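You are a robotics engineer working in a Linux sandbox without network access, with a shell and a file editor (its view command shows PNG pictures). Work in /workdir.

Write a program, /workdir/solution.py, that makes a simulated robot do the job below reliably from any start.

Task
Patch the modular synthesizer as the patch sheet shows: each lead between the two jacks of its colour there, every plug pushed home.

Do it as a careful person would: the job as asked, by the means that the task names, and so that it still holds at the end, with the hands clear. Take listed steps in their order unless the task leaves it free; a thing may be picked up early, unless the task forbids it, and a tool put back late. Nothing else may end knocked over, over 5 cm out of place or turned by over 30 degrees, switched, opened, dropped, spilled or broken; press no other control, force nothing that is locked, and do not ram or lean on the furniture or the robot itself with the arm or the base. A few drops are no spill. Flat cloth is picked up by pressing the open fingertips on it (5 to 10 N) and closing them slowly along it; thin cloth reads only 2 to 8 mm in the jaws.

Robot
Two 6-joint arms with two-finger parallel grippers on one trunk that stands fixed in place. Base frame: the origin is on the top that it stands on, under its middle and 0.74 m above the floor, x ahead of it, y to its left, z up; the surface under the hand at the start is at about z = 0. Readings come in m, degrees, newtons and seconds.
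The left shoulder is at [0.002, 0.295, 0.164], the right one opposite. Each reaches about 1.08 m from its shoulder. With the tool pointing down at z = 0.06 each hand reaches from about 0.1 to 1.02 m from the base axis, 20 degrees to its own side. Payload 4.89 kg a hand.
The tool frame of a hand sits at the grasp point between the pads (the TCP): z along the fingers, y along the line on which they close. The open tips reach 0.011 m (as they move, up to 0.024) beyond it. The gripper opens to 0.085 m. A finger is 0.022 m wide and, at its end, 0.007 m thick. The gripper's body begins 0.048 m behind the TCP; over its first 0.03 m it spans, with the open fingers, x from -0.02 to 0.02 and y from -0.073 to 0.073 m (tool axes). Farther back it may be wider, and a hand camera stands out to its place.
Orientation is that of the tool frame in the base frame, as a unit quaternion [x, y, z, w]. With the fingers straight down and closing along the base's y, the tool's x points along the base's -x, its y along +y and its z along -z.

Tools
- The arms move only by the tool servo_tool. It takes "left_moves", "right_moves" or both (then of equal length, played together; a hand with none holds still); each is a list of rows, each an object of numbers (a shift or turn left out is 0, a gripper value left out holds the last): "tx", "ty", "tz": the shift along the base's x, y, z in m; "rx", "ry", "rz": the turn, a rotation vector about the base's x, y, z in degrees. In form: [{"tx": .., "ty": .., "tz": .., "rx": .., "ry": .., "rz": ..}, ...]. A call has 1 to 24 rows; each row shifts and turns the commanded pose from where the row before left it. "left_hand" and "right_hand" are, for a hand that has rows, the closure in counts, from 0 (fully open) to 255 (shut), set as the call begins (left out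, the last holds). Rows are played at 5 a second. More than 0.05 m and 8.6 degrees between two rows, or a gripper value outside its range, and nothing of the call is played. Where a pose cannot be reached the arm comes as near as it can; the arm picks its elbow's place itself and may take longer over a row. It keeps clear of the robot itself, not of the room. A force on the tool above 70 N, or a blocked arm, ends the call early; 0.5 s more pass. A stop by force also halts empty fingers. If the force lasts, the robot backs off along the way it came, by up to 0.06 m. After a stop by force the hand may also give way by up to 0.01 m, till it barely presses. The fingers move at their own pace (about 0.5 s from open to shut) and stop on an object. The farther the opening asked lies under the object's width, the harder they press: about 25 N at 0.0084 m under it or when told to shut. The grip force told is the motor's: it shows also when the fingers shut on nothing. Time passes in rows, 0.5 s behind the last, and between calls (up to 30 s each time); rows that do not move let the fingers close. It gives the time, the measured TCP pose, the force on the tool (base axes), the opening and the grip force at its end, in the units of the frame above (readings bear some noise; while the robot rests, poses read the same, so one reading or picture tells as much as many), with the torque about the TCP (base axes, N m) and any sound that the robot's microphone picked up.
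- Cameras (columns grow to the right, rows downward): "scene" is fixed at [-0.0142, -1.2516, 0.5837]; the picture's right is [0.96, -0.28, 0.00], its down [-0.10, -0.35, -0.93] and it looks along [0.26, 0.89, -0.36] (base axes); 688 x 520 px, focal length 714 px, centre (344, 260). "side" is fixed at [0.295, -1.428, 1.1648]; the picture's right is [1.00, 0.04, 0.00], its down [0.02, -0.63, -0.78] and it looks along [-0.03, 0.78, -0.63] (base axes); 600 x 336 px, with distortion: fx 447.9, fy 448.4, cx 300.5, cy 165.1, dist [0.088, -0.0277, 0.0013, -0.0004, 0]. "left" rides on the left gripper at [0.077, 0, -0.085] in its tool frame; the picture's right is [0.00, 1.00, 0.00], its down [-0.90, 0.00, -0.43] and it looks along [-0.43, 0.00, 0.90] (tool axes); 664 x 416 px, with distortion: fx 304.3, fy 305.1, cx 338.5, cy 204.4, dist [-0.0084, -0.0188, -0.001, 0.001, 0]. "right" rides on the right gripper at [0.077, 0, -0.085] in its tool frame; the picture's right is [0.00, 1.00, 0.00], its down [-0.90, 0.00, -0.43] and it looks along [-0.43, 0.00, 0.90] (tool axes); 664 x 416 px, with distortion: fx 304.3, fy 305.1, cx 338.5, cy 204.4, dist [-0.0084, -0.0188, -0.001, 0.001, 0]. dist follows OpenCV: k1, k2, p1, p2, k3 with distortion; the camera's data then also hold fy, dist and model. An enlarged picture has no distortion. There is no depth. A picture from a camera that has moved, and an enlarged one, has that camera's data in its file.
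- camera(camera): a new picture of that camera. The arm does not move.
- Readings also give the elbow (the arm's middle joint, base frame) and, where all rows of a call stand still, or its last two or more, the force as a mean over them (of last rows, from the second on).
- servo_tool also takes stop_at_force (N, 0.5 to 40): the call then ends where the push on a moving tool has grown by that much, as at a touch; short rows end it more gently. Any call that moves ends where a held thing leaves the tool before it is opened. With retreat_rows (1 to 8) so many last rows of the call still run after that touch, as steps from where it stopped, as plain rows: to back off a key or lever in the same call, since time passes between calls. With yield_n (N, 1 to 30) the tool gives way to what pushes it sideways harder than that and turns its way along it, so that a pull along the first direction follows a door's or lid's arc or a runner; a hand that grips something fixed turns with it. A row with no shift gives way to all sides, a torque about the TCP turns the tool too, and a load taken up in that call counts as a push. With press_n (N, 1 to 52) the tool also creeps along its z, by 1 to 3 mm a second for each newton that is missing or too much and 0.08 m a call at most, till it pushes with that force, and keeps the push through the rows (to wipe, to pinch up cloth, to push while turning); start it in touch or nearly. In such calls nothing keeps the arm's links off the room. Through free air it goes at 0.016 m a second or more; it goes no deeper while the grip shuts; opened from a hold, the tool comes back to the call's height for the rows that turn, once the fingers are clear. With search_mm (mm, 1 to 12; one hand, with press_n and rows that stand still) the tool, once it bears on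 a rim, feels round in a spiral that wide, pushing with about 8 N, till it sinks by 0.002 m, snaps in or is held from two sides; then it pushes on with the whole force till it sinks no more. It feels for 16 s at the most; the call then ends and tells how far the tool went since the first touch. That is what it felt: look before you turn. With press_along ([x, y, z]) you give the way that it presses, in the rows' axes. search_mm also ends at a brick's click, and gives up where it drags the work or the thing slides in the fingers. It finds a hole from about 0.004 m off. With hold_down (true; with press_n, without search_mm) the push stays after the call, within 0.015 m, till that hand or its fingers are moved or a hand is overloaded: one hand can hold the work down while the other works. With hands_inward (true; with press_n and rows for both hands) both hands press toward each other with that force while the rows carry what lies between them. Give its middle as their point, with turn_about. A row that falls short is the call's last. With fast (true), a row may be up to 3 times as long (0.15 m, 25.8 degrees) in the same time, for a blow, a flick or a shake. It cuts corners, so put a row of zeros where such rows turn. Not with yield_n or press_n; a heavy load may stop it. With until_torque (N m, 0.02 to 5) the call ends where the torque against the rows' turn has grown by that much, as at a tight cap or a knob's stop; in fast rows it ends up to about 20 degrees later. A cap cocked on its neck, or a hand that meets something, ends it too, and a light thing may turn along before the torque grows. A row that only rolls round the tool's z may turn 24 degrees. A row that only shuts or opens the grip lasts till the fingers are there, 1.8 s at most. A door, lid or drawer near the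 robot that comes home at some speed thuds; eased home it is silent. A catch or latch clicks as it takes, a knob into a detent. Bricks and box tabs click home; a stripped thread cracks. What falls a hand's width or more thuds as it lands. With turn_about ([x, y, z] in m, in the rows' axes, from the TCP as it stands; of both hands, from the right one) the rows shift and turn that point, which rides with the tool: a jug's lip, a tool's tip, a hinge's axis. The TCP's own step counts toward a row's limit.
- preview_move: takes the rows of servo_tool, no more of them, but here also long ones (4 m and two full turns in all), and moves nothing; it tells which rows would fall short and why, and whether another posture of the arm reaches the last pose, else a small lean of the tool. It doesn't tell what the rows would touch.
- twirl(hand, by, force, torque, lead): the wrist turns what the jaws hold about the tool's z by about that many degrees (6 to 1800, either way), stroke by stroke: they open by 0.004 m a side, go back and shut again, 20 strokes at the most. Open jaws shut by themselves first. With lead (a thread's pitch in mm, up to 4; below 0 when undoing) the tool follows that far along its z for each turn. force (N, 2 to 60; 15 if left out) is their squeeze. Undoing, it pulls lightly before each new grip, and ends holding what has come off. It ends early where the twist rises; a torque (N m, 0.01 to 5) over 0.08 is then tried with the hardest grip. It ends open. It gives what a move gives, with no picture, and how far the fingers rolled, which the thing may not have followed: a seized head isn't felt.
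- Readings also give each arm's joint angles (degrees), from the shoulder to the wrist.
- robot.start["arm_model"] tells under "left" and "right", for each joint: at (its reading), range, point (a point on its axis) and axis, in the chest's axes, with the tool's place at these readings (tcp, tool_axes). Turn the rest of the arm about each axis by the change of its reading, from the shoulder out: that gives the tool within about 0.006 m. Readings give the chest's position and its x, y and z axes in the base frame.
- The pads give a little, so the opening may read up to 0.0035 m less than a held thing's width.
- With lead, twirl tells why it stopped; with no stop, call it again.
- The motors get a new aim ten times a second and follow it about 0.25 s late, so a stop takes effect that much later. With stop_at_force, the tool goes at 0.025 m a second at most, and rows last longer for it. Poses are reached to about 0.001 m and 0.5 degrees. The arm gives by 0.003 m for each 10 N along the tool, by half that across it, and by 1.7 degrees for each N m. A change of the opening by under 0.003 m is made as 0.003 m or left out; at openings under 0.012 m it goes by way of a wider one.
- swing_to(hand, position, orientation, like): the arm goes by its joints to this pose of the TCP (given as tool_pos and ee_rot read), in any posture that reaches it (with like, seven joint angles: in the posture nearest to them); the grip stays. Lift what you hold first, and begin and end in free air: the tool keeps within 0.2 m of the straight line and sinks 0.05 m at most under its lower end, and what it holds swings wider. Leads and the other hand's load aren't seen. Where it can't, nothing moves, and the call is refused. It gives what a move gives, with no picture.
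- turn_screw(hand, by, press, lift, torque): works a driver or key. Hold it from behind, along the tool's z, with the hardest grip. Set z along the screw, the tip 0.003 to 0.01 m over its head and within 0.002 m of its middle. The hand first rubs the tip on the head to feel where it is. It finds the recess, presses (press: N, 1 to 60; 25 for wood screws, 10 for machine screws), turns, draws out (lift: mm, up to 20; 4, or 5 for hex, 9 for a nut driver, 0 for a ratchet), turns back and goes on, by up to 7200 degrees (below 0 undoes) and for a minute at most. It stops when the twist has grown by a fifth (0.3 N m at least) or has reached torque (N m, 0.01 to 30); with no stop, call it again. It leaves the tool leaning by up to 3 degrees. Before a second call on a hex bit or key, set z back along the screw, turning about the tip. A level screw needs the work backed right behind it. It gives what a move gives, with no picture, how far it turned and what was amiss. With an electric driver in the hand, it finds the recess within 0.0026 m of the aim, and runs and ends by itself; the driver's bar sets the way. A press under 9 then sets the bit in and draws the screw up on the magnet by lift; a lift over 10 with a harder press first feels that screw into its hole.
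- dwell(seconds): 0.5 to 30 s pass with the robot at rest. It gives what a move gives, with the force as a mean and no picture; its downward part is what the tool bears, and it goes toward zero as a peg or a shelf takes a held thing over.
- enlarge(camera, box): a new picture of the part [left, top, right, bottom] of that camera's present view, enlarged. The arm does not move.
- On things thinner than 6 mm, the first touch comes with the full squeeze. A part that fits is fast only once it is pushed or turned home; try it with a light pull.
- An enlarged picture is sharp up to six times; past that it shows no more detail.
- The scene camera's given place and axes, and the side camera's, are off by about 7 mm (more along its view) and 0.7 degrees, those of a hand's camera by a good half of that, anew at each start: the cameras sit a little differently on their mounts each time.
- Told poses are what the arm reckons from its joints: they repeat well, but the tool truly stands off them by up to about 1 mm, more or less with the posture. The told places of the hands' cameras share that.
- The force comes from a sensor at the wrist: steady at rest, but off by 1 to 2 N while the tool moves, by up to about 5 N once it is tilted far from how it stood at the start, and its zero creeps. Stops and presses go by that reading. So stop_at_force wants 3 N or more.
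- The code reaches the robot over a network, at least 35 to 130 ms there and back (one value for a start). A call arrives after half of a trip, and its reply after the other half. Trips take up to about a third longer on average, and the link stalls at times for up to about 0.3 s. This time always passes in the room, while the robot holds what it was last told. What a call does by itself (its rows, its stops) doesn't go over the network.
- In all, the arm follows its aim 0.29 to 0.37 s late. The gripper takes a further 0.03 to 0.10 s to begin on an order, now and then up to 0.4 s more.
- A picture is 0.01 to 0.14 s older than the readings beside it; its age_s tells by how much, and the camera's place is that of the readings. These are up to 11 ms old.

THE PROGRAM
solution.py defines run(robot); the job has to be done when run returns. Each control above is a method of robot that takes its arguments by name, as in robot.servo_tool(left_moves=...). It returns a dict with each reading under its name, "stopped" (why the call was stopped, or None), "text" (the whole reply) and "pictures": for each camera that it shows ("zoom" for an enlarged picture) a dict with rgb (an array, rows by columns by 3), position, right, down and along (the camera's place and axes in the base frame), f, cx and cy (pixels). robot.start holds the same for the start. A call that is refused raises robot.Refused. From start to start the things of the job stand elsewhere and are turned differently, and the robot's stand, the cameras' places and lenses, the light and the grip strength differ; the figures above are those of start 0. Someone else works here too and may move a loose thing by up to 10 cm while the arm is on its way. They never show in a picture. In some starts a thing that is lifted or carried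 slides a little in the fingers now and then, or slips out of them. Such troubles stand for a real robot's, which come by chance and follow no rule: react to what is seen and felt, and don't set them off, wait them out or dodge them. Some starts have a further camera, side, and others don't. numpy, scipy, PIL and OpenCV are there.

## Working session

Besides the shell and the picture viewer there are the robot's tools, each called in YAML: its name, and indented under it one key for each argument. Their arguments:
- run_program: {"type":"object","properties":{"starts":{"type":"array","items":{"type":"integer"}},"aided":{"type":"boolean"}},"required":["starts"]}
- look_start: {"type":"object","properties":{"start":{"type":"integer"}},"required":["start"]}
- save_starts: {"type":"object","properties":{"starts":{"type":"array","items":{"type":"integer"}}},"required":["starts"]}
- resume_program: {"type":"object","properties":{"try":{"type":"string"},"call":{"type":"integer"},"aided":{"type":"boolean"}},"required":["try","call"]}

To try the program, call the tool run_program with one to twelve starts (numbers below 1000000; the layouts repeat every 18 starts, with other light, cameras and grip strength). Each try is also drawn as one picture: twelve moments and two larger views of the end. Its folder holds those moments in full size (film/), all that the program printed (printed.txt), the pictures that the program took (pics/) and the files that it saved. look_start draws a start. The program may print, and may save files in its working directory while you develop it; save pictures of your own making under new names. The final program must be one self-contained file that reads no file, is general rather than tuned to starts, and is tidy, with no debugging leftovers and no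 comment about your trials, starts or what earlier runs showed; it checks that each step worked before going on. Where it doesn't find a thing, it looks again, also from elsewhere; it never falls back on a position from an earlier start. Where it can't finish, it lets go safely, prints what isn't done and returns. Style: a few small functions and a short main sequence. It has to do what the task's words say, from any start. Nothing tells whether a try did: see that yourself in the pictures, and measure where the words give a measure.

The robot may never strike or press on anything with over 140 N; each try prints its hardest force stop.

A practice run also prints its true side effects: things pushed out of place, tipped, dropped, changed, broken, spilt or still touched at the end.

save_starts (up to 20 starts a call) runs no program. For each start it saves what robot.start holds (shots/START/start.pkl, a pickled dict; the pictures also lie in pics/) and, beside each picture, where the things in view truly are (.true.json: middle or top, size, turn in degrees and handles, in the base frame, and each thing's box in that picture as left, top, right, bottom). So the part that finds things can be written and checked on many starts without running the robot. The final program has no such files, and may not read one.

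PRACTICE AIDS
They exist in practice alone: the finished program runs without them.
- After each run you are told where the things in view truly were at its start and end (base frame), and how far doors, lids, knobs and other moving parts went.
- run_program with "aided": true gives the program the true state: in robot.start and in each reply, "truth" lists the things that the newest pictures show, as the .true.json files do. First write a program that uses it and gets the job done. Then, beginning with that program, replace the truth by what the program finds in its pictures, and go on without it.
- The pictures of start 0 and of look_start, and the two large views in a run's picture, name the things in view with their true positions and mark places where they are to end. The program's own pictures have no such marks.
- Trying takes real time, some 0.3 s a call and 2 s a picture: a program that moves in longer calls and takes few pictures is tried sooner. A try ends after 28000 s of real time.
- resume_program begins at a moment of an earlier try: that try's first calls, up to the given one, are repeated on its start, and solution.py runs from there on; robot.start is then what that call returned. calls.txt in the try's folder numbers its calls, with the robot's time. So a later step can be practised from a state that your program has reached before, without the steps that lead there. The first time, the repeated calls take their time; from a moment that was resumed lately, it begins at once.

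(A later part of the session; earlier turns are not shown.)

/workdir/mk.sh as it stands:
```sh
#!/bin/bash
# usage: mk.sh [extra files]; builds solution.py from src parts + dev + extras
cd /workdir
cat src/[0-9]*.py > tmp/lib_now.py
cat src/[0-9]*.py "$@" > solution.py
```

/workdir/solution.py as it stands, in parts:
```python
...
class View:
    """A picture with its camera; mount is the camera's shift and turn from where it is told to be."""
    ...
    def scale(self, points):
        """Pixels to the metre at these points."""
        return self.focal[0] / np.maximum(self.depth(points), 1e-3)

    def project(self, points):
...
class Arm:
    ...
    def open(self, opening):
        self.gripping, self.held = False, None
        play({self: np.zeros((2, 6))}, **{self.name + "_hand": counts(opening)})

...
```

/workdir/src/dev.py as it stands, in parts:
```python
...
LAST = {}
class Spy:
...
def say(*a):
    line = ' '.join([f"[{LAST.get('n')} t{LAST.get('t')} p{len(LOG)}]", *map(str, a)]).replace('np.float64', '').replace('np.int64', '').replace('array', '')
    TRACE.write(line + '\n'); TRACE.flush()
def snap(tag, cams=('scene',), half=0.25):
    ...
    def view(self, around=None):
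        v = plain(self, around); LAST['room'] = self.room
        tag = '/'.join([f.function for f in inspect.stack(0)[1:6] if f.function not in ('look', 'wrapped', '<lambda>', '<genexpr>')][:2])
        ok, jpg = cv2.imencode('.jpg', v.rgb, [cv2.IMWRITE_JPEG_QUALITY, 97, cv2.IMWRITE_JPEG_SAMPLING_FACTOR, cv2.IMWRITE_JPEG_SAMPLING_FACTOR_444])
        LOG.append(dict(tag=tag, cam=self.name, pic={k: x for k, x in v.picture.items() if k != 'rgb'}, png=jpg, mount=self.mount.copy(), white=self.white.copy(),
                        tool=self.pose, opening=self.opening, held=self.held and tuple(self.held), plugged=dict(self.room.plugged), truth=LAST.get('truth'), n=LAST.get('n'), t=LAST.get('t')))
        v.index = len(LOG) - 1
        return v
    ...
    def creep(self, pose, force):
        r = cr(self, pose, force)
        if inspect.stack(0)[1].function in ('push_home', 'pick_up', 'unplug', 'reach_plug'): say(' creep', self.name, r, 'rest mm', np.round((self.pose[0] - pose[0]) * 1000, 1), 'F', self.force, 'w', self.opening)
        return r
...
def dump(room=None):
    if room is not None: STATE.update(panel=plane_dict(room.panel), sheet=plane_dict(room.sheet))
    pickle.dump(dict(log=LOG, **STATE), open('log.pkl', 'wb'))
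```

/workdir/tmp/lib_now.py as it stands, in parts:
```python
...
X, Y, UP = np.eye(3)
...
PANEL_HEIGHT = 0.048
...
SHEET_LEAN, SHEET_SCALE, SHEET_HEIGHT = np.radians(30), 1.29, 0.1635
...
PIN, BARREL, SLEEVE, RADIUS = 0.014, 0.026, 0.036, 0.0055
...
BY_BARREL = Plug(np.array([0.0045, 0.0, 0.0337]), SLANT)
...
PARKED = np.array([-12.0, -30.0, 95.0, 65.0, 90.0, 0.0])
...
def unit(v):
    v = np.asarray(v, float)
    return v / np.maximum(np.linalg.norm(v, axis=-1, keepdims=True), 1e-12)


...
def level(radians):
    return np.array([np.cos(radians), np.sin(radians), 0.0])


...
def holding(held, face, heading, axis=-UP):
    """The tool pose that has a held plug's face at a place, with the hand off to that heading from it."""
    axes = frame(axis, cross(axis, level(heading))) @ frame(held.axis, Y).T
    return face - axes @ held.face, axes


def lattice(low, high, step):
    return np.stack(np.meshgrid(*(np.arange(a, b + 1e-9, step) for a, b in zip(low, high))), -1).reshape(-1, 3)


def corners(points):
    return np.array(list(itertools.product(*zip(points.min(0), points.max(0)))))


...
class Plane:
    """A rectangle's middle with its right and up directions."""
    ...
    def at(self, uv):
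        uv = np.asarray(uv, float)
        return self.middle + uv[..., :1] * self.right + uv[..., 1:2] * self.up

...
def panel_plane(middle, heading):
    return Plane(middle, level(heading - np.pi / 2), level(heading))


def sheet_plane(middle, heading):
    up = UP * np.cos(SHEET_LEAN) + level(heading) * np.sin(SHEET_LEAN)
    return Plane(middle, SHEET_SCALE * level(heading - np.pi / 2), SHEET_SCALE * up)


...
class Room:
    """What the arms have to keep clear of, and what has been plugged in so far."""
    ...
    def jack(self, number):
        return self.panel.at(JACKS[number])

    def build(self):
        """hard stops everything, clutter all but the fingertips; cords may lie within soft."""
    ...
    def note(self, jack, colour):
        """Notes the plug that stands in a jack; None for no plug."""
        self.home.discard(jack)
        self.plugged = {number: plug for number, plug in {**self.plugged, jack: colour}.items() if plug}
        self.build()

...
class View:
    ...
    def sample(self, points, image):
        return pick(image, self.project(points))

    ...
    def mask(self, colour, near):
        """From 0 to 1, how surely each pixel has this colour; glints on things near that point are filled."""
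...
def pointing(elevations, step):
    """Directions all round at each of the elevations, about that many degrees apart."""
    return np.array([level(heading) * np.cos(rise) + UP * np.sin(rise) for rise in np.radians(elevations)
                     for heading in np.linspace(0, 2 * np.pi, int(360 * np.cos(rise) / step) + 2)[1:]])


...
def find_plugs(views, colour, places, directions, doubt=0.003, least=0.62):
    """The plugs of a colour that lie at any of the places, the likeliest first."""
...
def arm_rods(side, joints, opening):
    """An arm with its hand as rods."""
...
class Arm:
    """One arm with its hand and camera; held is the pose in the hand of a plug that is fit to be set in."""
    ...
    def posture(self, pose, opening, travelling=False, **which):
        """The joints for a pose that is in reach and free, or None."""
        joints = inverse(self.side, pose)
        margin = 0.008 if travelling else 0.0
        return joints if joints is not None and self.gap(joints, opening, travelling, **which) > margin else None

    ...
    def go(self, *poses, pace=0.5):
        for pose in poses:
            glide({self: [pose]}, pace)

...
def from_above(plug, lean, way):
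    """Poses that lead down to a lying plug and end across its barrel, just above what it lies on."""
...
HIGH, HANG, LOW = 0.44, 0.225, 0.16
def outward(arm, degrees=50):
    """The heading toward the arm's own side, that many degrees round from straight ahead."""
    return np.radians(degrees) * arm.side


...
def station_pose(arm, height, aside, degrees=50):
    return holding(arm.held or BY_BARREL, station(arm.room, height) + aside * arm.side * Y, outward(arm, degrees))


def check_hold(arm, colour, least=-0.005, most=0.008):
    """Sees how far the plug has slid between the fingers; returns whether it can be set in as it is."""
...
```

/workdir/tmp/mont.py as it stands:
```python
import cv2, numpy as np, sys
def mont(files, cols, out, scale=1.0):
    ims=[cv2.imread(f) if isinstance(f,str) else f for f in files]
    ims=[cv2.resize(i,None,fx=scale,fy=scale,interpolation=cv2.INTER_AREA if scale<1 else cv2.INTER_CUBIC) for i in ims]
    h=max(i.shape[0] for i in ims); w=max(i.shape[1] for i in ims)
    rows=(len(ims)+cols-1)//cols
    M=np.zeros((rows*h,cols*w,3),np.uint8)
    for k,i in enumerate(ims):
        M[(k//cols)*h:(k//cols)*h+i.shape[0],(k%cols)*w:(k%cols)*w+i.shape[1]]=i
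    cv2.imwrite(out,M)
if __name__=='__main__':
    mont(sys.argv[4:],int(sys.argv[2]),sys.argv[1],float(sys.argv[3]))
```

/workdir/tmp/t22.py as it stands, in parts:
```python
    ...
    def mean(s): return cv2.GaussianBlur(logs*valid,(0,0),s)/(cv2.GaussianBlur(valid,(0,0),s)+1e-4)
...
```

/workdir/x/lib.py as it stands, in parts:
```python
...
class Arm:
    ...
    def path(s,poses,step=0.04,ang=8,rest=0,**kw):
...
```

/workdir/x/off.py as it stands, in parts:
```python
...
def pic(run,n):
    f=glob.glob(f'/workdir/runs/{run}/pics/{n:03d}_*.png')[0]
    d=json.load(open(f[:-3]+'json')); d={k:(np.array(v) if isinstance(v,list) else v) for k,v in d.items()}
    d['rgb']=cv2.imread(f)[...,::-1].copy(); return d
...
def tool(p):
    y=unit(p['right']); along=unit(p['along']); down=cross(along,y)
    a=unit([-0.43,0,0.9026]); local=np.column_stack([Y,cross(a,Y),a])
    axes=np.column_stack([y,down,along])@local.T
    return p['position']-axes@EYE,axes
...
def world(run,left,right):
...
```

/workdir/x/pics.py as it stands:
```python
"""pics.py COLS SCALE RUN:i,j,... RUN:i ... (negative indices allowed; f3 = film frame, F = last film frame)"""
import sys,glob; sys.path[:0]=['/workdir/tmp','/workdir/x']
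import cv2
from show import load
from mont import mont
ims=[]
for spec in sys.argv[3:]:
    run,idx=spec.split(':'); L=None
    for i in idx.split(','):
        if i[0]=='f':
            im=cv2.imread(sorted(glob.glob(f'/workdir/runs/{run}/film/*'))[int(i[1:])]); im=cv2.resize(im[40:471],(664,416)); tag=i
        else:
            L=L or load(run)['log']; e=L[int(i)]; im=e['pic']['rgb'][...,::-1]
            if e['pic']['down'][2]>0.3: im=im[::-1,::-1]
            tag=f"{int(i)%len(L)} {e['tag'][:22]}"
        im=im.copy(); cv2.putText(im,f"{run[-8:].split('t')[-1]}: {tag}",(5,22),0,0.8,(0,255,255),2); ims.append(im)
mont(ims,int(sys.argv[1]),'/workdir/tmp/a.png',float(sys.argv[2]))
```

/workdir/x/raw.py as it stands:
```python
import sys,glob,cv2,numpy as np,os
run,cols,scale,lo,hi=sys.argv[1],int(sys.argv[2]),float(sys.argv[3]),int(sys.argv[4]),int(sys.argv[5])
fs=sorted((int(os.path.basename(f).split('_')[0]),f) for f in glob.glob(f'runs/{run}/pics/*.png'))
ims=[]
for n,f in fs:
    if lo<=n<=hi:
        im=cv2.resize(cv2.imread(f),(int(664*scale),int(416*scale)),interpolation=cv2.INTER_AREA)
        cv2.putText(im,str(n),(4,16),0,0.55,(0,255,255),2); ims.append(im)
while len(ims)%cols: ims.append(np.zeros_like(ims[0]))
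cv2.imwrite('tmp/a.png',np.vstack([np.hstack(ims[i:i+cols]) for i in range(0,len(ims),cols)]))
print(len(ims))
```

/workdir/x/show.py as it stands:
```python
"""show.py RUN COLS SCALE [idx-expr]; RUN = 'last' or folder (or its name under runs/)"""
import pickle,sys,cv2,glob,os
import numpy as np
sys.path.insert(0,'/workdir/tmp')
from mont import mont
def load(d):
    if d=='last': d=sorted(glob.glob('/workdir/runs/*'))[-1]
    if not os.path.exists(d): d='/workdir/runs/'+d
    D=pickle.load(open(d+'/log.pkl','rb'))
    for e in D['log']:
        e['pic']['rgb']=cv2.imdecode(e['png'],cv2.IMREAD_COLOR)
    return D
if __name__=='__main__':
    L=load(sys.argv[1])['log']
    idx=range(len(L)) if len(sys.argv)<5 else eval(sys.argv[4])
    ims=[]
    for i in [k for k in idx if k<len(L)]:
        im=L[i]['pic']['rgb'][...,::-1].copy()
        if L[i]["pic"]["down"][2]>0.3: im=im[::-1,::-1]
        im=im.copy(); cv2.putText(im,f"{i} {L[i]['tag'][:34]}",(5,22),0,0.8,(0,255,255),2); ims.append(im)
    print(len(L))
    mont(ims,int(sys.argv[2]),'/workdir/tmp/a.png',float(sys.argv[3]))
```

```bash
cd /workdir && cp solution.py solution_029.py && cat > x/e40.py <<'EOF'


def run(robot):
    s = robot.start
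    print(s['text'][:900])
    def shot(tag):
        for cam in ('right', 'left'):
            cv2.imwrite(f'{tag}_{cam}.png', robot.camera(camera=cam)['pictures'][cam]['rgb'][..., ::-1])
        for cam in ('scene', 'side'):
            p = robot.camera(camera=cam)['pictures'][cam]
            v = View(p, np.zeros(6), np.zeros(2)); c = np.array([0.25, -0.03, 0.32]); px = v.project(c); r = 0.17 * v.scale(c); h, w = v.rgb.shape[:2]
            box = [int(x) for x in (max(px[0] - r * 1.3, 0), max(px[1] - r, 0), min(px[0] + r * 1.3, w), min(px[1] + r, h))]
            cv2.imwrite(f'{tag}_{cam}.png', robot.enlarge(camera=cam, box=box)['pictures']['zoom']['rgb'][..., ::-1])
    shot('a')
    r = robot.servo_tool(right_moves=[{}, {}], right_hand=255)
    print(r['text'][:900])
    shot('b')
EOF
./mk.sh x/e40.py; python - <<'EOF'
import re
def seq(run):
    L=[l.split() for l in open(f'/workdir/runs/{run}/calls.txt')]
    t=0;out=[]
    for n,tt,_,name in L:
        out.append((int(n),round(float(tt)-t,1),name[0])); t=float(tt)
    return out
s=seq('029_start106')
line=''
for n,d,k in s[130:]:
    if k=='e':
        line+=f' E{n}'
    else: line+=f' {d}'
print(line)
EOF
```

```text
 2.2 1.9 2.0 10.6 5.3 1.4 3.6 E138 4.7 E140 2.7 E142 2.9 1.5 2.4 E146 1.6 3.4 1.5 5.2 5.8 5.6 5.6 4.5 4.4 1.7 E157 2.7 E159 1.8 1.5 E162 2.9 E164 3.1 1.9 1.4 E168 3.9 1.4 2.8 2.1 1.4 E174 2.7 E176 2.2 2.4 1.4 E180 2.9 E182 4.8 1.8 1.5 E186 E187 4.8 4.7 4.6 1.4 E192 3.3 2.2 1.4 E196 1.4 1.3 1.5 3.0 3.1 2.2 1.9 2.0 10.7 3.3 1.4 3.8 E209 3.4 2.3 1.4 E213 1.3 1.2 1.5 2.6 1.8 3.0 2.3 1.8 2.3 10.7 5.1 1.4 3.4 E227 2.7 E229 2.4 E231 4.3 4.5 4.4 1.4 2.5 E237 1.6 3.4 1.4 4.7 5.0 4.5 4.4 1.9 E246 2.9 E248 1.8 1.6 E251 2.9 E253 3.4 1.8 1.4 E257 4.2 1.5 2.8 2.0 1.5 E263 2.7 E265 3.6 1.5 E268 2.9 E270 4.0 1.8 1.5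 E274 E275 5.1 5.1 5.0 1.4 E280 3.3 2.2 1.5 E284 1.5 1.2 1.5 3.0 3.0 2.1 1.9 2.0 10.7 3.1 1.4 3.8 E297 3.3 2.0 1.5 E301 1.4 1.4 1.4 3.2 3.1 1.6 1.8 2.1 10.9 4.9 1.5 3.1 E314 2.5 E316 2.5 E318 5.1 1.5 2.4 E322 1.6 3.3 1.4 5.4 5.6 5.4 5.5 4.5 4.4 1.7 E333 2.9 E335 2.0 1.4 E338 2.9 E340 3.2 1.8 1.7 E344 4.4 1.4 2.9 2.1 1.6 E350 2.7 E352 3.6 1.4 E355 2.9 E357 3.6 1.8 1.4 E361 E362 4.6 4.5 1.3 E366 3.3 2.1 1.4 E370 1.3 1.3 1.4 3.7 3.1 2.2 1.5 2.0 10.6 4.7 1.4 5.5 5.3 E384 3.3 2.3 1.4 E388 1.5 1.3 1.5 2.2 1.2 1.2 2.3 1.2 1.2 2.8 1.8 3.1 2.0 1.8 2.1 10.7 3.9 1.4 3.0 E408 2.5 E410 2.5 E412 6.3 1.4 2.4 E416 1.6 3.2 2.1 5.3 5.5 5.5 5.4 4.6 4.4 1.8 E427 2.6 E429 1.8 1.6 E432 2.9 E434 3.3 1.9 1.4 E438 4.2 1.4 2.9 2.0 1.5 E444 2.7 E446 3.7 1.6 E449 2.9 E451 4.1 1.9 1.6 E455 E456 5.2 5.1 5.0 1.4 E461 3.3 2.3 1.4 E465 1.2 1.3 1.4 3.0 3.1 2.0 1.9 2.0 10.8 3.7 1.5 3.6 E478 3.3 2.3 1.4 E482 1.2 1.3 1.5 3.2 3.0 2.1 1.8 2.1 10.8 4.6 1.5 2.8 E495 2.7 E497 2.5 2.7 E500 2.8 E502 2.2 E504 2.9 E506 2.9 E508 4.4 3.5 1.4 2.4 E513 1.6 3.3 1.4 5.3 5.7 5.7 5.6 4.5 4.4 1.9 E524 2.7 E526 2.0 1.5 E529 2.9 E531 3.4 1.8 1.5 E535 4.3 1.5 2.9 2.0 1.5 E541 2.7 E543 3.6 1.4 E546 2.9 E548 4.0 1.8 1.5 E552 E553 5.2 5.1 5.0 1.4 E558 3.3 2.2 1.4 E562 1.5 1.2 1.7 3.2 3.0 2.0 1.9 2.0 10.8 4.3 1.4 3.8 E575 3.3 1.9 1.4 E579 1.4 1.3 1.4 3.1 3.0 1.8 1.9 2.0 10.8 4.7 1.4 4.3 E592 2.9 E594 4.6 4.3 E597 2.9 E599 2.6 2.0 5.4 3.9 1.4
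```

resume_program:
  try: "029_start102"
  call: 494
  aided: true

```text
start 102: the program ran to its end; ended at 1030 s after 13 calls; force stops 0; side effects: mod green b is still touched; mod green lead is still touched; picture: runs/030_start102/film.png
truly, at the start (base frame, m): red patch lead middle [0.166, 0.124, 0.003]; red plug middle [0.174, 0.027, 0.006], turned 157.0 degrees; red plug middle [0.212, 0.038, 0.006], turned 163.0 degrees; yellow patch lead middle [0.2, -0.428, 0.003]; yellow plug middle [0.175, -0.334, 0.006], turned 147.0 degrees; yellow plug middle [0.215, -0.332, 0.006], turned 21.0 degrees; blue patch lead middle [0.496, -0.463, 0.003]; blue plug middle [0.486, -0.367, 0.006], turned 52.0 degrees; blue plug middle [0.525, -0.371, 0.006], turned 147.0 degrees; green patch lead middle [0.296, -0.336, 0.003]; green plug middle [0.236, -0.259, 0.006], turned 63.0 degrees; green plug middle [0.272, -0.242, 0.006], turned 169.0 degrees; orange patch lead middle [0.39, 0.266, 0.003]; orange plug middle [0.376, 0.17, 0.006], turned 135.0 degrees; orange plug middle [0.416, 0.172, 0.006], turned 24.0 degrees; purple patch lead middle [0.366, -0.455, 0.003]
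truly, at the end (base frame, m): red patch lead middle [0.372, -0.005, 0.083]; red plug middle [0.363, -0.024, 0.059], turned 163.0 degrees; red plug middle [0.326, 0.037, 0.059], turned -132.0 degrees; yellow patch lead middle [0.34, -0.073, 0.083]; yellow plug middle [0.326, 0.007, 0.059], turned 61.0 degrees; yellow plug middle [0.363, -0.146, 0.059], turned 15.0 degrees; blue patch lead middle [0.39, -0.028, 0.099]; blue plug middle [0.363, -0.085, 0.059], turned 12.0 degrees; blue plug middle [0.326, -0.024, 0.059], turned 79.0 degrees; green patch lead middle [0.246, -0.025, 0.388]; green plug middle [0.237, -0.013, 0.23], turned 48.0 degrees; green plug middle [0.25, 0.01, 0.451], turned -31.0 degrees; orange patch lead middle [0.39, 0.266, 0.003]; orange plug middle [0.376, 0.17, 0.006], turned 135.0 degrees; orange plug middle [0.416, 0.172, 0.006], turned 24.0 degrees; purple patch lead middle [0.394, -0.143, 0.101]
time_s: 1027.1
left_tool_pos: [0.2591, 0.0216, 0.4696]
left_ee_rot: [0.864, 0.404, -0.272, 0.129]
left_ft_force: [1.3, -0.5, -0.9]
left_moment: [0.02, 0.2, -0.11]
left_grip_width: 0.0108
left_finger_force: 30.0
left_joint angles: [26.2, -12.2, 0.0, 86.8, 65.4, 56.0, -106.4]
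left_elbow: [-0.0238, 0.4541, 0.5789]
right_tool_pos: [0.2545, -0.0373, 0.2493]
right_ee_rot: [0.875, -0.412, -0.237, -0.095]
right_ft_force: [1.5, -0.5, -0.1]
right_moment: [0.04, 0.23, 0.07]
right_grip_width: 0.0392
right_finger_force: 0.1
right_joint angles: [27.6, -13.0, 0.0, 118.3, 96.8, 61.6, -104.2]
right_elbow: [-0.0282, -0.4579, 0.5781]
right joints allow a turn about the tool's z of: [280.0, -70.0]
chest position: [0.0001, 0.0, 0.1641]
chest axes: [[1.0, 0.0, 0.0], [0.0, 1.0, 0.0], [0.0, 0.0, 1.0]]
time_s: 1029.0
left_tool_pos: [0.2591, 0.0216, 0.4696]
left_ee_rot: [0.864, 0.404, -0.272, 0.129]
left_ft_force: [1.1, -0.7, -1.3]
left_mean force: [1.24, -0.44, -1.06]
left_moment: [0.02, 0.19, -0.11]
left_grip_width: 0.0108
left_finger_force: 29.4
left_joint angles: [26.2, -12.2, 0.0, 86.8, 65.4, 56.0, -106.4]
left_elbow: [-0.024, 0.453, 0.5789]
right_tool_pos: [0.2545, -0.0374, 0.2493]
right_ee_rot: [0.875, -0.412, -0.237, -0.095]
right_ft_force: [1.5, -0.8, 0.0]
right_mean force: [1.42, -0.63, -0.11]
right_moment: [0.08, 0.24, 0.05]
right_grip_width: 0.0
right_finger_force: 22.4
right_joint angles: [27.5, -13.0, 0.0, 118.3, 96.8, 61.5, -104.3]
right_elbow: [-0.0282, -0.4579, 0.5781]
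right joints allow a turn about the tool's z of: [280.0, -70.0]
chest position: [0.0001, 0.0, 0.1641]
chest axes: [[1.0, 0.0, 0.0], [0.0, 1.0, 0.0], [0.0, 0.0, 1.0]]
```

```bash
cd /workdir && python - <<'EOF'
import cv2,numpy as np
rows=[np.hstack([cv2.resize(cv2.imread(f'runs/030_start102/{t}_{c}.png'),(500,340)) for c in ('right','scene','side')]) for t in 'ab']
cv2.imwrite('tmp/a.png',np.vstack(rows))
EOF
```

```text
(no output)
```

View /workdir/tmp/a.png

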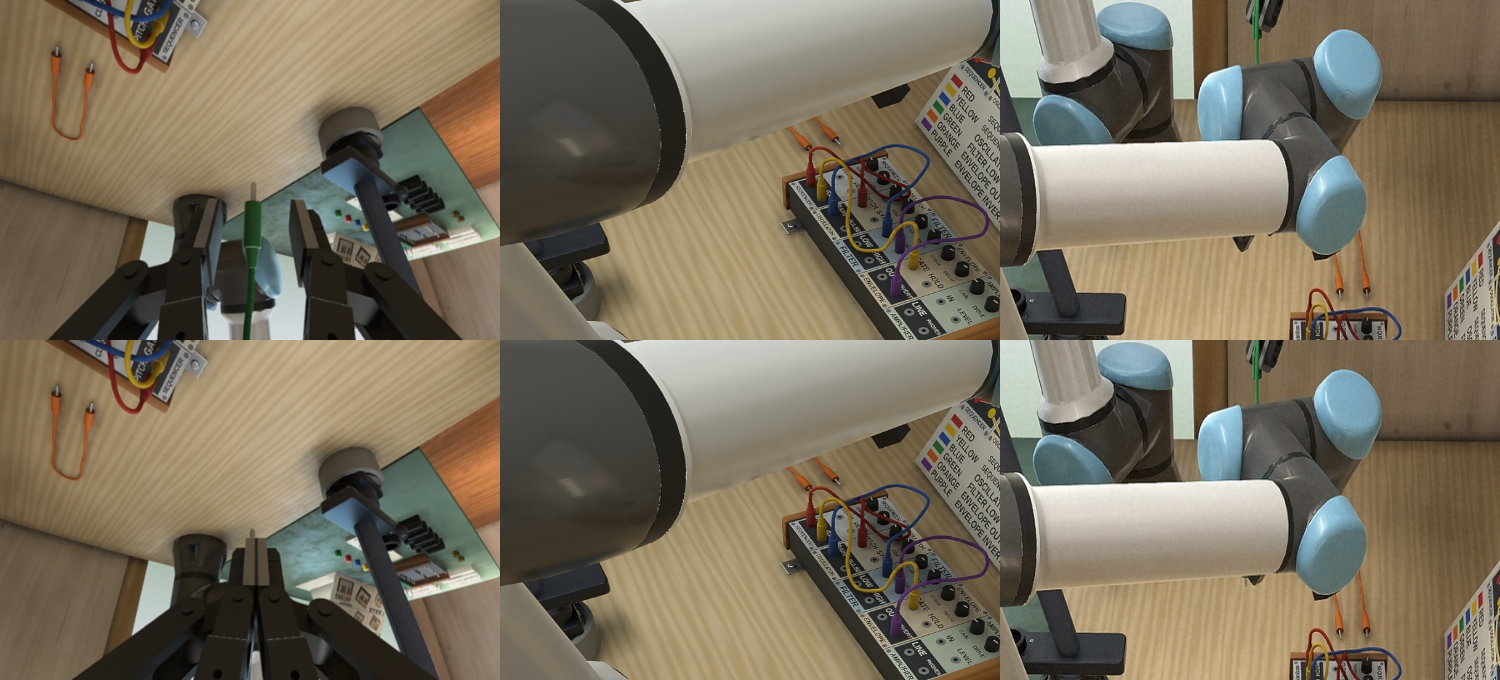

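```bash
cd /workdir && cat > tmp/t91.py <<'EOF'
import sys; sys.path.insert(0,'/workdir/x')
from off import *
run='029_start102'
arms,room=world(run,[16,19,21,24,26,29],[34,37,39,42,44,47])
L,R=arms
def cord(arm,colour,ns,face):
    views=[View(pic(run,n),arm.mount,arm.white) for n in ns]
    masks=[v.mask(colour,face) for v in views]; pts=[]
    for z in np.arange(0.01,0.2,0.012):
        g=lattice(face+(-0.06,-0.06,z),face+(0.06,0.06,z),0.001)
        s=np.min([v.sample(g,cv2.GaussianBlur(m,(0,0),1.5)) for v,m in zip(views,masks)],0)
        if s.max()>0.4: pts.append(g[s>0.8*s.max()].mean(0))
    return np.array(pts)
for arm,col,ns,face,axis,deg in ((R,'green',(540,542),[0.2456,-0.0276,0.2176],[0.0447,-0.0934,-0.9946],50),(R,'green',(523,525),[0.2452,-0.0333,0.22],[0.05,-0.1094,-0.9927],95),(R,'green',(595,597),[0.2452,-0.0333,0.22],[0.05,-0.1094,-0.9927],95),(L,'orange',(763,766),[0.2476,-0.0349,0.2241],[0.2619,-0.0699,-0.9626],30)):
    face=np.array(face); P=cord(arm,col,ns,face)
    g=holding(BY_BARREL,face,outward(arm,deg),unit(axis))
    print(col,ns); print(np.round(np.c_[(P-face),(P-g[0])@g[1]]*1000).astype(int))
EOF
python tmp/t91.py; python - <<'EOF'
import cv2,numpy as np,glob
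ims=[cv2.resize(cv2.imread(glob.glob(f'/workdir/runs/029_start102/pics/{n}_*.png')[0]),(498,312)) for n in (540,542,547,763,766,771)]
cv2.imwrite('/workdir/tmp/a.png',np.vstack([np.hstack(ims[:3]),np.hstack(ims[3:])]))
EOF
```

```text
green (540, 542)
[[ -1   1  10  -1   0  26]
 [ -1   2  22  -9   0  16]
 [ -2   3  34 -15   0   6]
 [ -2   5  46 -23   0  -4]
 [ -2   7  58 -30  -1 -14]
 [  0   7  70 -34  -2 -25]]
green (523, 525)
[[  0   2  10  -2   0  26]
 [ -1   3  22  -9   0  16]
 [ -2   5  34 -16   0   6]
 [ -2   6  46 -23   0  -4]
 [ -2   8  58 -30  -1 -13]
 [  0   8  70 -36  -4 -24]]
green (595, 597)
[[ -4  13  10 -12   4  31]
 [ -3  13  22 -17   3  20]
 [ -4  15  34 -24   3  11]
 [ -5  16  46 -32   3   1]
 [ -4  18  58 -39   2  -9]
 [ -2  16  70 -43  -1 -20]]
orange (763, 766)
[[ -3  -1  10  -3   1  26]
 [ -5   1  22  -8   1  15]
 [  4  26  34   4 -13  -7]
 [-13   3  46 -23   1  -5]
 [-13   1  58 -29   4 -15]
 [ -9   1  70 -30   9 -27]]
```

View /workdir/tmp/a.png

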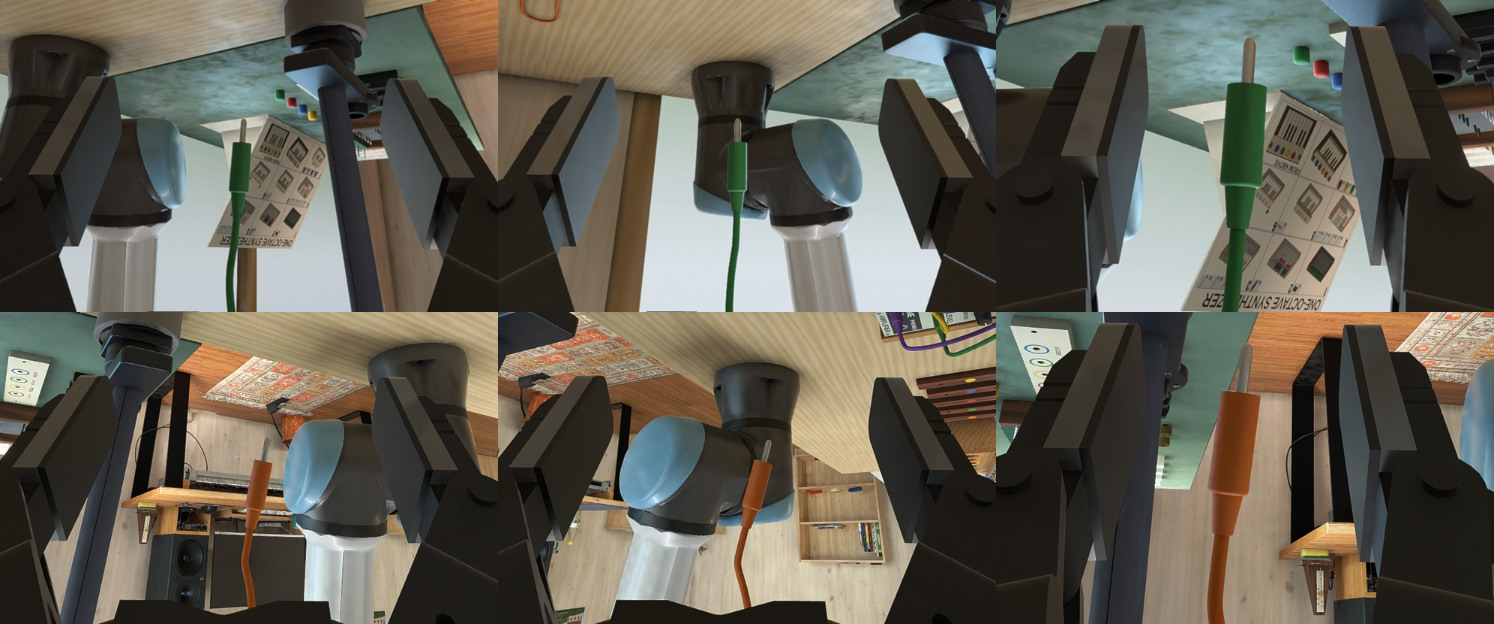

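```bash
cd /workdir && cat > x/seq.py <<'EOF'
import sys
L=[l.split() for l in open(f'/workdir/runs/{sys.argv[1]}/calls.txt')]
t=0;line=''
for n,tt,_,name in L:
    d=round(float(tt)-t,1); t=float(tt)
    if int(sys.argv[2])<=int(n)<=int(sys.argv[3]): line+=f' E{n}' if name[0] in 'ec' else f' {d}'
print(line)
EOF
python x/seq.py 029_start102 530 600; python x/seq.py 029_start106 1 130; cat x/state.py | head -40; cat > tmp/t92.py <<'EOF'
import sys; sys.path.insert(0,'/workdir/x')
from off import *
arms,room=world('029_start102',0,0)
for x,y in ((0.268,0.05),(0.318,0.0),(0.368,-0.1),(0.368,0.05)):
    room.panel=panel_plane((x,y,0.048),0); room.sheet=sheet_plane(room.panel.at((0,0.23))+(SHEET_HEIGHT-PANEL_HEIGHT)*UP,0); room.build()
    for a in arms:
        a.other.rods=arm_rods(-a.side,PARKED,0.0)
        print(x,y,a.name,[d for d in range(-20,140,10) if a.posture(station_pose(a,HIGH,0.04,d),0.012) is not None])
EOF
python tmp/t92.py
```

```text
 1.4 2.3 3.9 3.9 1.4 4.4 4.3 1.6 E538 2.5 E540 3.4 1.3 E543 2.7 E545 3.0 1.6 1.5 E549 E550 5.1 4.9 4.8 1.3 E555 3.1 2.3 1.3 E559 1.1 1.1 1.3 3.0 2.9 2.3 1.7 1.8 1.3 1.2 2.7 1.1 1.0 1.3 1.2 1.3 1.3 1.4 1.7 1.1 2.2 1.8 1.9 9.5 4.3 1.3 3.6 E587 3.1 1.8 1.3 E591 1.3 1.1 1.3 3.3 2.9 1.8 2.1 1.9 10.4
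 1.6 1.6 1.7 1.6 2.3 1.6 3.0 1.8 E9 4.0 E11 4.9 E13 4.2 E15 2.9 E17 3.2 E19 3.2 E21 3.0 E23 3.5 3.5 4.6 E27 4.2 E29 3.0 E31 3.1 E33 3.2 E35 3.0 E37 6.1 E39 E40 4.8 E42 2.7 E44 2.5 2.7 E47 3.8 E49 2.8 E51 2.9 E53 3.6 1.5 2.4 E57 1.7 3.3 1.4 5.3 5.3 5.3 5.2 4.5 4.5 1.8 E68 2.7 E70 2.0 1.6 E73 2.9 E75 3.5 1.8 1.6 E79 4.3 1.5 2.8 2.1 1.4 E85 2.6 E87 3.6 1.6 E90 2.9 E92 3.6 1.8 1.4 E96 E97 5.4 5.3 5.2 1.4 E102 3.3 2.0 1.4 E106 1.5 1.3 1.4 3.2 3.1 2.0 1.9 2.0 10.8 3.0 1.5 3.7 E119 3.3 2.1 1.5 E123 1.4 1.3 1.5 3.1 1.6 1.8 3.1
"""state.py RUN : prints code for restore(robot) -> arms, room, patch with that run's calibration"""
import sys,pickle,numpy as np
D=pickle.load(open('/workdir/runs/'+sys.argv[1]+'/log.pkl','rb'))
if 'state' in D: S=D['state']
else:
    S={}
    for e in [e for e in D['log'] if 'mount' in e]: S[e['cam']]=(e['mount'].tolist(),e['white'].tolist())
print(f'''
PATCH={{'red':[0,12],'yellow':[1,16],'orange':[6,19],'purple':[15,7],'blue':[2,14],'green':[4,18]}}
def restore(robot):
    robot=Spy(robot); room=Room()
    first=robot.dwell(seconds=0.5); pics={{n:robot.camera(camera=n)['pictures'][n] for n in ('left','right')}}
    robot.start={{**first,'pictures':pics}}
    arms=[Arm(robot,s,room) for s in (1,-1)]
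    arms[0].other,arms[1].other=arms[::-1]
    room.panel=Plane(*map(np.array,{[a.tolist() for a in D['panel']]})); room.sheet=Plane(*map(np.array,{[a.tolist() for a in D['sheet']]})); room.build()
    S={S}
    for a in arms:
        a.mount,a.white=map(np.array,S[a.name]); a.gripping=0.002<a.opening<0.0125
    return arms,room
''')
0.268 0.05 left [-20, -10, 0, 10, 20, 30, 40, 50, 60, 70, 80, 90, 100, 110, 120, 130]
0.268 0.05 right [-20, -10, 0, 10, 20, 30, 40, 50, 60, 70, 80, 90, 100, 110, 120, 130]
0.318 0.0 left [-20, -10, 0, 10, 20, 30, 40, 50, 60, 70, 80, 90, 100, 110, 120, 130]
0.318 0.0 right [-20, -10, 0, 10, 20, 30, 40, 50, 60, 70, 80, 90, 100, 110, 120, 130]
0.368 -0.1 left [-20, -10, 0, 10, 20, 30, 40, 50, 60, 70, 80]
0.368 -0.1 right [-20, -10, 0, 10, 20, 30, 40, 50, 60, 70, 80, 90, 100, 110, 120, 130]
0.368 0.05 left [-20, -10, 0, 10, 20, 30, 40, 50, 60, 70, 80, 90, 100, 110, 120, 130]
0.368 0.05 right [-20, -10, 0, 10, 20, 30, 40, 50, 60, 70, 80, 90, 100, 110, 120, 130]
```

```bash
cd /workdir && ls runs/029_start106/pics | grep png | sort -n | tr '\n' ' ' | sed 's/_zoom.png//g' | cut -c1-900; python x/raw.py 029_start106 4 0.55 455 482
```

```text
000_left.png 000_right.png 000_scene.png 000_side.png 011_left.png 014 017 019 022 024 027 029 035 037 040 042 045 047 050 051 054 056 060 063 065 068 073 088 090 094 096 101 108 110 114 116 121 122 128 133 148 153 170 172 175 179 192 194 197 199 204 210 212 217 219 223 224 230 234 249 253 268 270 273 279 289 291 294 296 301 307 309 312 314 319 320 325 329 343 348 362 364 366 370 382 384 387 389 393 400 402 405 407 411 412 416 420 435 440 461 463 465 469 481 483 486 488 492 498 500 503 505 510 511 516 520 534 538 551 553 556 559 561 563 565 570 581 584 587 589 593 599 601 604 606 610 611 617 621 634 638 652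 654 657 659 
8
```

View /workdir/tmp/a.png

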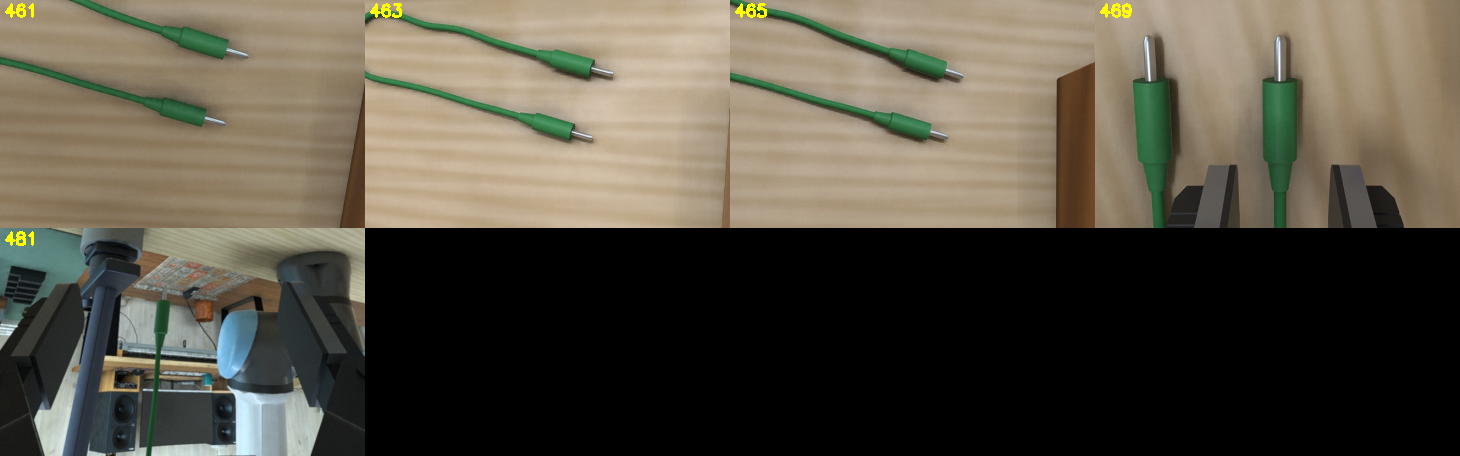

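```bash
cd /workdir && cat > tmp/t93.py <<'EOF'
import sys; sys.path.insert(0,'/workdir/x')
from off import *
run='029_start106'
arms,room=world(run,[17,19,22,24,27,29],[35,37,40,42,45,47])
L,R=arms; print(room.panel.middle,R.mount)
near=np.array([0.31,-0.26,0.0055])
views=[View(pic(run,n),R.mount,R.white) for n in (461,463,465)]
places = lattice((*(near[:2] - 0.06), 0.0055), (*(near[:2] + 0.06), 0.095), 0.0025)
for p in find_plugs(views,'green',places,pointing([-45, -30, -15, 0, 15, 30, 45], 12)):
    print(p, p.face-0.015*p.axis, from_above(p,0,-1)[-1][0])
t=tool(pic(run,469)); print(t[0],t[1], t[0]+0.04*t[1][:,2])
EOF
python tmp/t93.py; grep -h "creep.*rest mm" runs/028_*/trace.txt | grep -v "w 0.01[0-2]" | awk '{print $6}' | sort | uniq -c; grep -h "find lying_plugs" runs/02[68]_*/trace.txt | grep -o "\[[-0-9. ]*\] \[[-0-9. ]*\] err" | tr -d '[]' | awk '{z=$3-0.015*$6; print z*1000, $6}' | python -c "
import sys,numpy as np
a=np.loadtxt(sys.stdin); print(len(a),np.percentile(a[:,0],[0,2,10,50,90,98,100]),np.percentile(a[:,1],[0,2,10,50,90,98,100]))"
```

```text
[ 0.3683 -0.      0.048 ] [-0.0014 -0.0004  0.0005 -0.0034  0.0031 -0.0011]
Plug(face=array([ 0.2977, -0.2466,  0.0042]), axis=array([ 0.2723,  0.9597, -0.0692])) [ 0.2936 -0.261   0.0052] [ 0.294  -0.2594  0.0255]
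Plug(face=array([ 0.3362, -0.2577,  0.0083]), axis=array([0.2723, 0.9386, 0.2119])) [ 0.3322 -0.2718  0.0052] [ 0.3308 -0.2766  0.0249]
[ 0.3297 -0.2848  0.0634] [[ 0.2693  0.9612  0.0604]
 [ 0.94   -0.276   0.2008]
 [ 0.2096  0.0028 -0.9778]] [ 0.3321 -0.2768  0.0243]
     73 False
268 [3.25  3.917 4.95  6.1   7.115 7.949 9.2  ] [-0.22   -0.19   -0.123  -0.02    0.153   0.2866  0.35  ]
```

```bash
cd /workdir && cat > x/state2.py <<'EOF'
import sys; sys.path.insert(0,'/workdir/x')
from off import *
arms,room=world(sys.argv[1],0,0)
pl=lambda p:[p.middle.tolist(),p.right.tolist(),p.up.tolist()]
S={a.name:(a.mount.tolist(),a.white.tolist()) for a in arms}
print(f'''
PATCH={{'red':[0,12],'yellow':[1,16],'orange':[6,19],'purple':[15,7],'blue':[2,14],'green':[4,18]}}
def restore(robot):
    robot=Spy(robot); room=Room()
    first=robot.dwell(seconds=0.5); pics={{n:robot.camera(camera=n)['pictures'][n] for n in ('left','right','scene')}}
    robot.start={{**first,'pictures':pics}}
    arms=[Arm(robot,s,room) for s in (1,-1)]
    arms[0].other,arms[1].other=arms[::-1]
    room.panel=Plane(*map(np.array,{pl(room.panel)})); room.sheet=Plane(*map(np.array,{pl(room.sheet)})); room.build()
    room.lettering=np.zeros((901,1801),np.float32); LAST['room']=room
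    S={S}
    for a in arms:
        a.mount,a.white=map(np.array,S[a.name]); a.gripping=0.002<a.opening<0.0125
    return arms,room
''')
EOF
python x/state2.py 029_start102 > x/st.py; cat > x/e41.py <<'EOF'

def run(robot):
    arms, room = restore(robot); L, R = arms
    for c in ('red','blue','yellow','purple'):
        for j in PATCH[c]: room.note(j, c); room.home.add(j)
    try:
        L.held = R.held = BY_BARREL
        check_hold(L, 'green'); h = outward(L, 180); place = room.jack(4)
        wide = corners(np.array([place - (0.03, 0.04, 0), place + (0.04, 0.04, 0.03)]))
        at = lambda d, up: holding(L.held, place - d * level(h) + (PIN + up) * UP, h)
        L.view(wide); snap('s', ('scene',), 0.13)
        L.go(at(0.007, 0.005), pace=0.3); L.view(wide)
        L.go(at(0.007, 0.0012), pace=0.2); L.view(wide)
        for d in (0.008, 0.016, 0.026):
            r = L.creep(at(-d, 0.0012), 6); say('sweep', d, r, L.force); L.view(wide); snap('s', ('scene',), 0.13)
            L.go(at(0.007, 0.0012), pace=0.2); L.view(wide)
            L.robot.dwell(seconds=5); L.view(wide)
    finally:
        dump(room)
EOF
./mk.sh src/dev.py x/st.py x/e41.py
```

```text
(no output)
```

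resume_program:
  try: "029_start102"
  call: 554
  aided: true

```text
start 102: the program ran to its end; ended at 1190 s after 32 calls; force stops 0; side effects: mod green a is still touched; mod green b is still touched; picture: runs/031_start102/film.png
truly, at the start (base frame, m): red patch lead middle [0.166, 0.124, 0.003]; red plug middle [0.174, 0.027, 0.006], turned 157.0 degrees; red plug middle [0.212, 0.038, 0.006], turned 163.0 degrees; yellow patch lead middle [0.2, -0.428, 0.003]; yellow plug middle [0.175, -0.334, 0.006], turned 147.0 degrees; yellow plug middle [0.215, -0.332, 0.006], turned 21.0 degrees; blue patch lead middle [0.496, -0.463, 0.003]; blue plug middle [0.486, -0.367, 0.006], turned 52.0 degrees; blue plug middle [0.525, -0.371, 0.006], turned 147.0 degrees; green patch lead middle [0.296, -0.336, 0.003]; green plug middle [0.236, -0.259, 0.006], turned 63.0 degrees; green plug middle [0.272, -0.242, 0.006], turned 169.0 degrees; orange patch lead middle [0.39, 0.266, 0.003]; orange plug middle [0.376, 0.17, 0.006], turned 135.0 degrees; orange plug middle [0.416, 0.172, 0.006], turned 24.0 degrees; purple patch lead middle [0.366, -0.455, 0.003]
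truly, at the end (base frame, m): red patch lead middle [0.372, -0.005, 0.083]; red plug middle [0.363, -0.024, 0.059], turned 163.0 degrees; red plug middle [0.326, 0.037, 0.059], turned -132.0 degrees; yellow patch lead middle [0.338, -0.073, 0.082]; yellow plug middle [0.326, 0.007, 0.059], turned 61.0 degrees; yellow plug middle [0.363, -0.146, 0.059], turned 15.0 degrees; blue patch lead middle [0.39, -0.027, 0.097]; blue plug middle [0.363, -0.085, 0.059], turned 12.0 degrees; blue plug middle [0.326, -0.024, 0.059], turned 79.0 degrees; green patch lead middle [0.361, -0.144, 0.167]; green plug middle [0.305, -0.215, 0.17], turned 76.0 degrees; green plug middle [0.332, -0.085, 0.075], turned 98.0 degrees; orange patch lead middle [0.39, 0.266, 0.003]; orange plug middle [0.376, 0.17, 0.006], turned 135.0 degrees; orange plug middle [0.416, 0.172, 0.006], turned 24.0 degrees; purple patch lead middle [0.394, -0.143, 0.101]
```

```bash
cd /workdir && cat runs/031_start102/trace.txt; python x/pics.py 4 0.55 031_start102:1,2,3,4,5,6,7,8,9,10,11,12,13,14,15,16
```

```text
[5 t1149.1 p1] check_hold left True 0.0108 -0.0 true-held(n,y,a) [([ 1.2, -0.3, -1. ])]
[12 t1157.5 p5] sweep 0.008 False [1.5 0.  1.1]
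[19 t1169.3 p9] sweep 0.016 False [ 1.4 -0.7  0.2]
[26 t1182.4 p13] sweep 0.026 False [ 1.8 -0.8  1.1]
```

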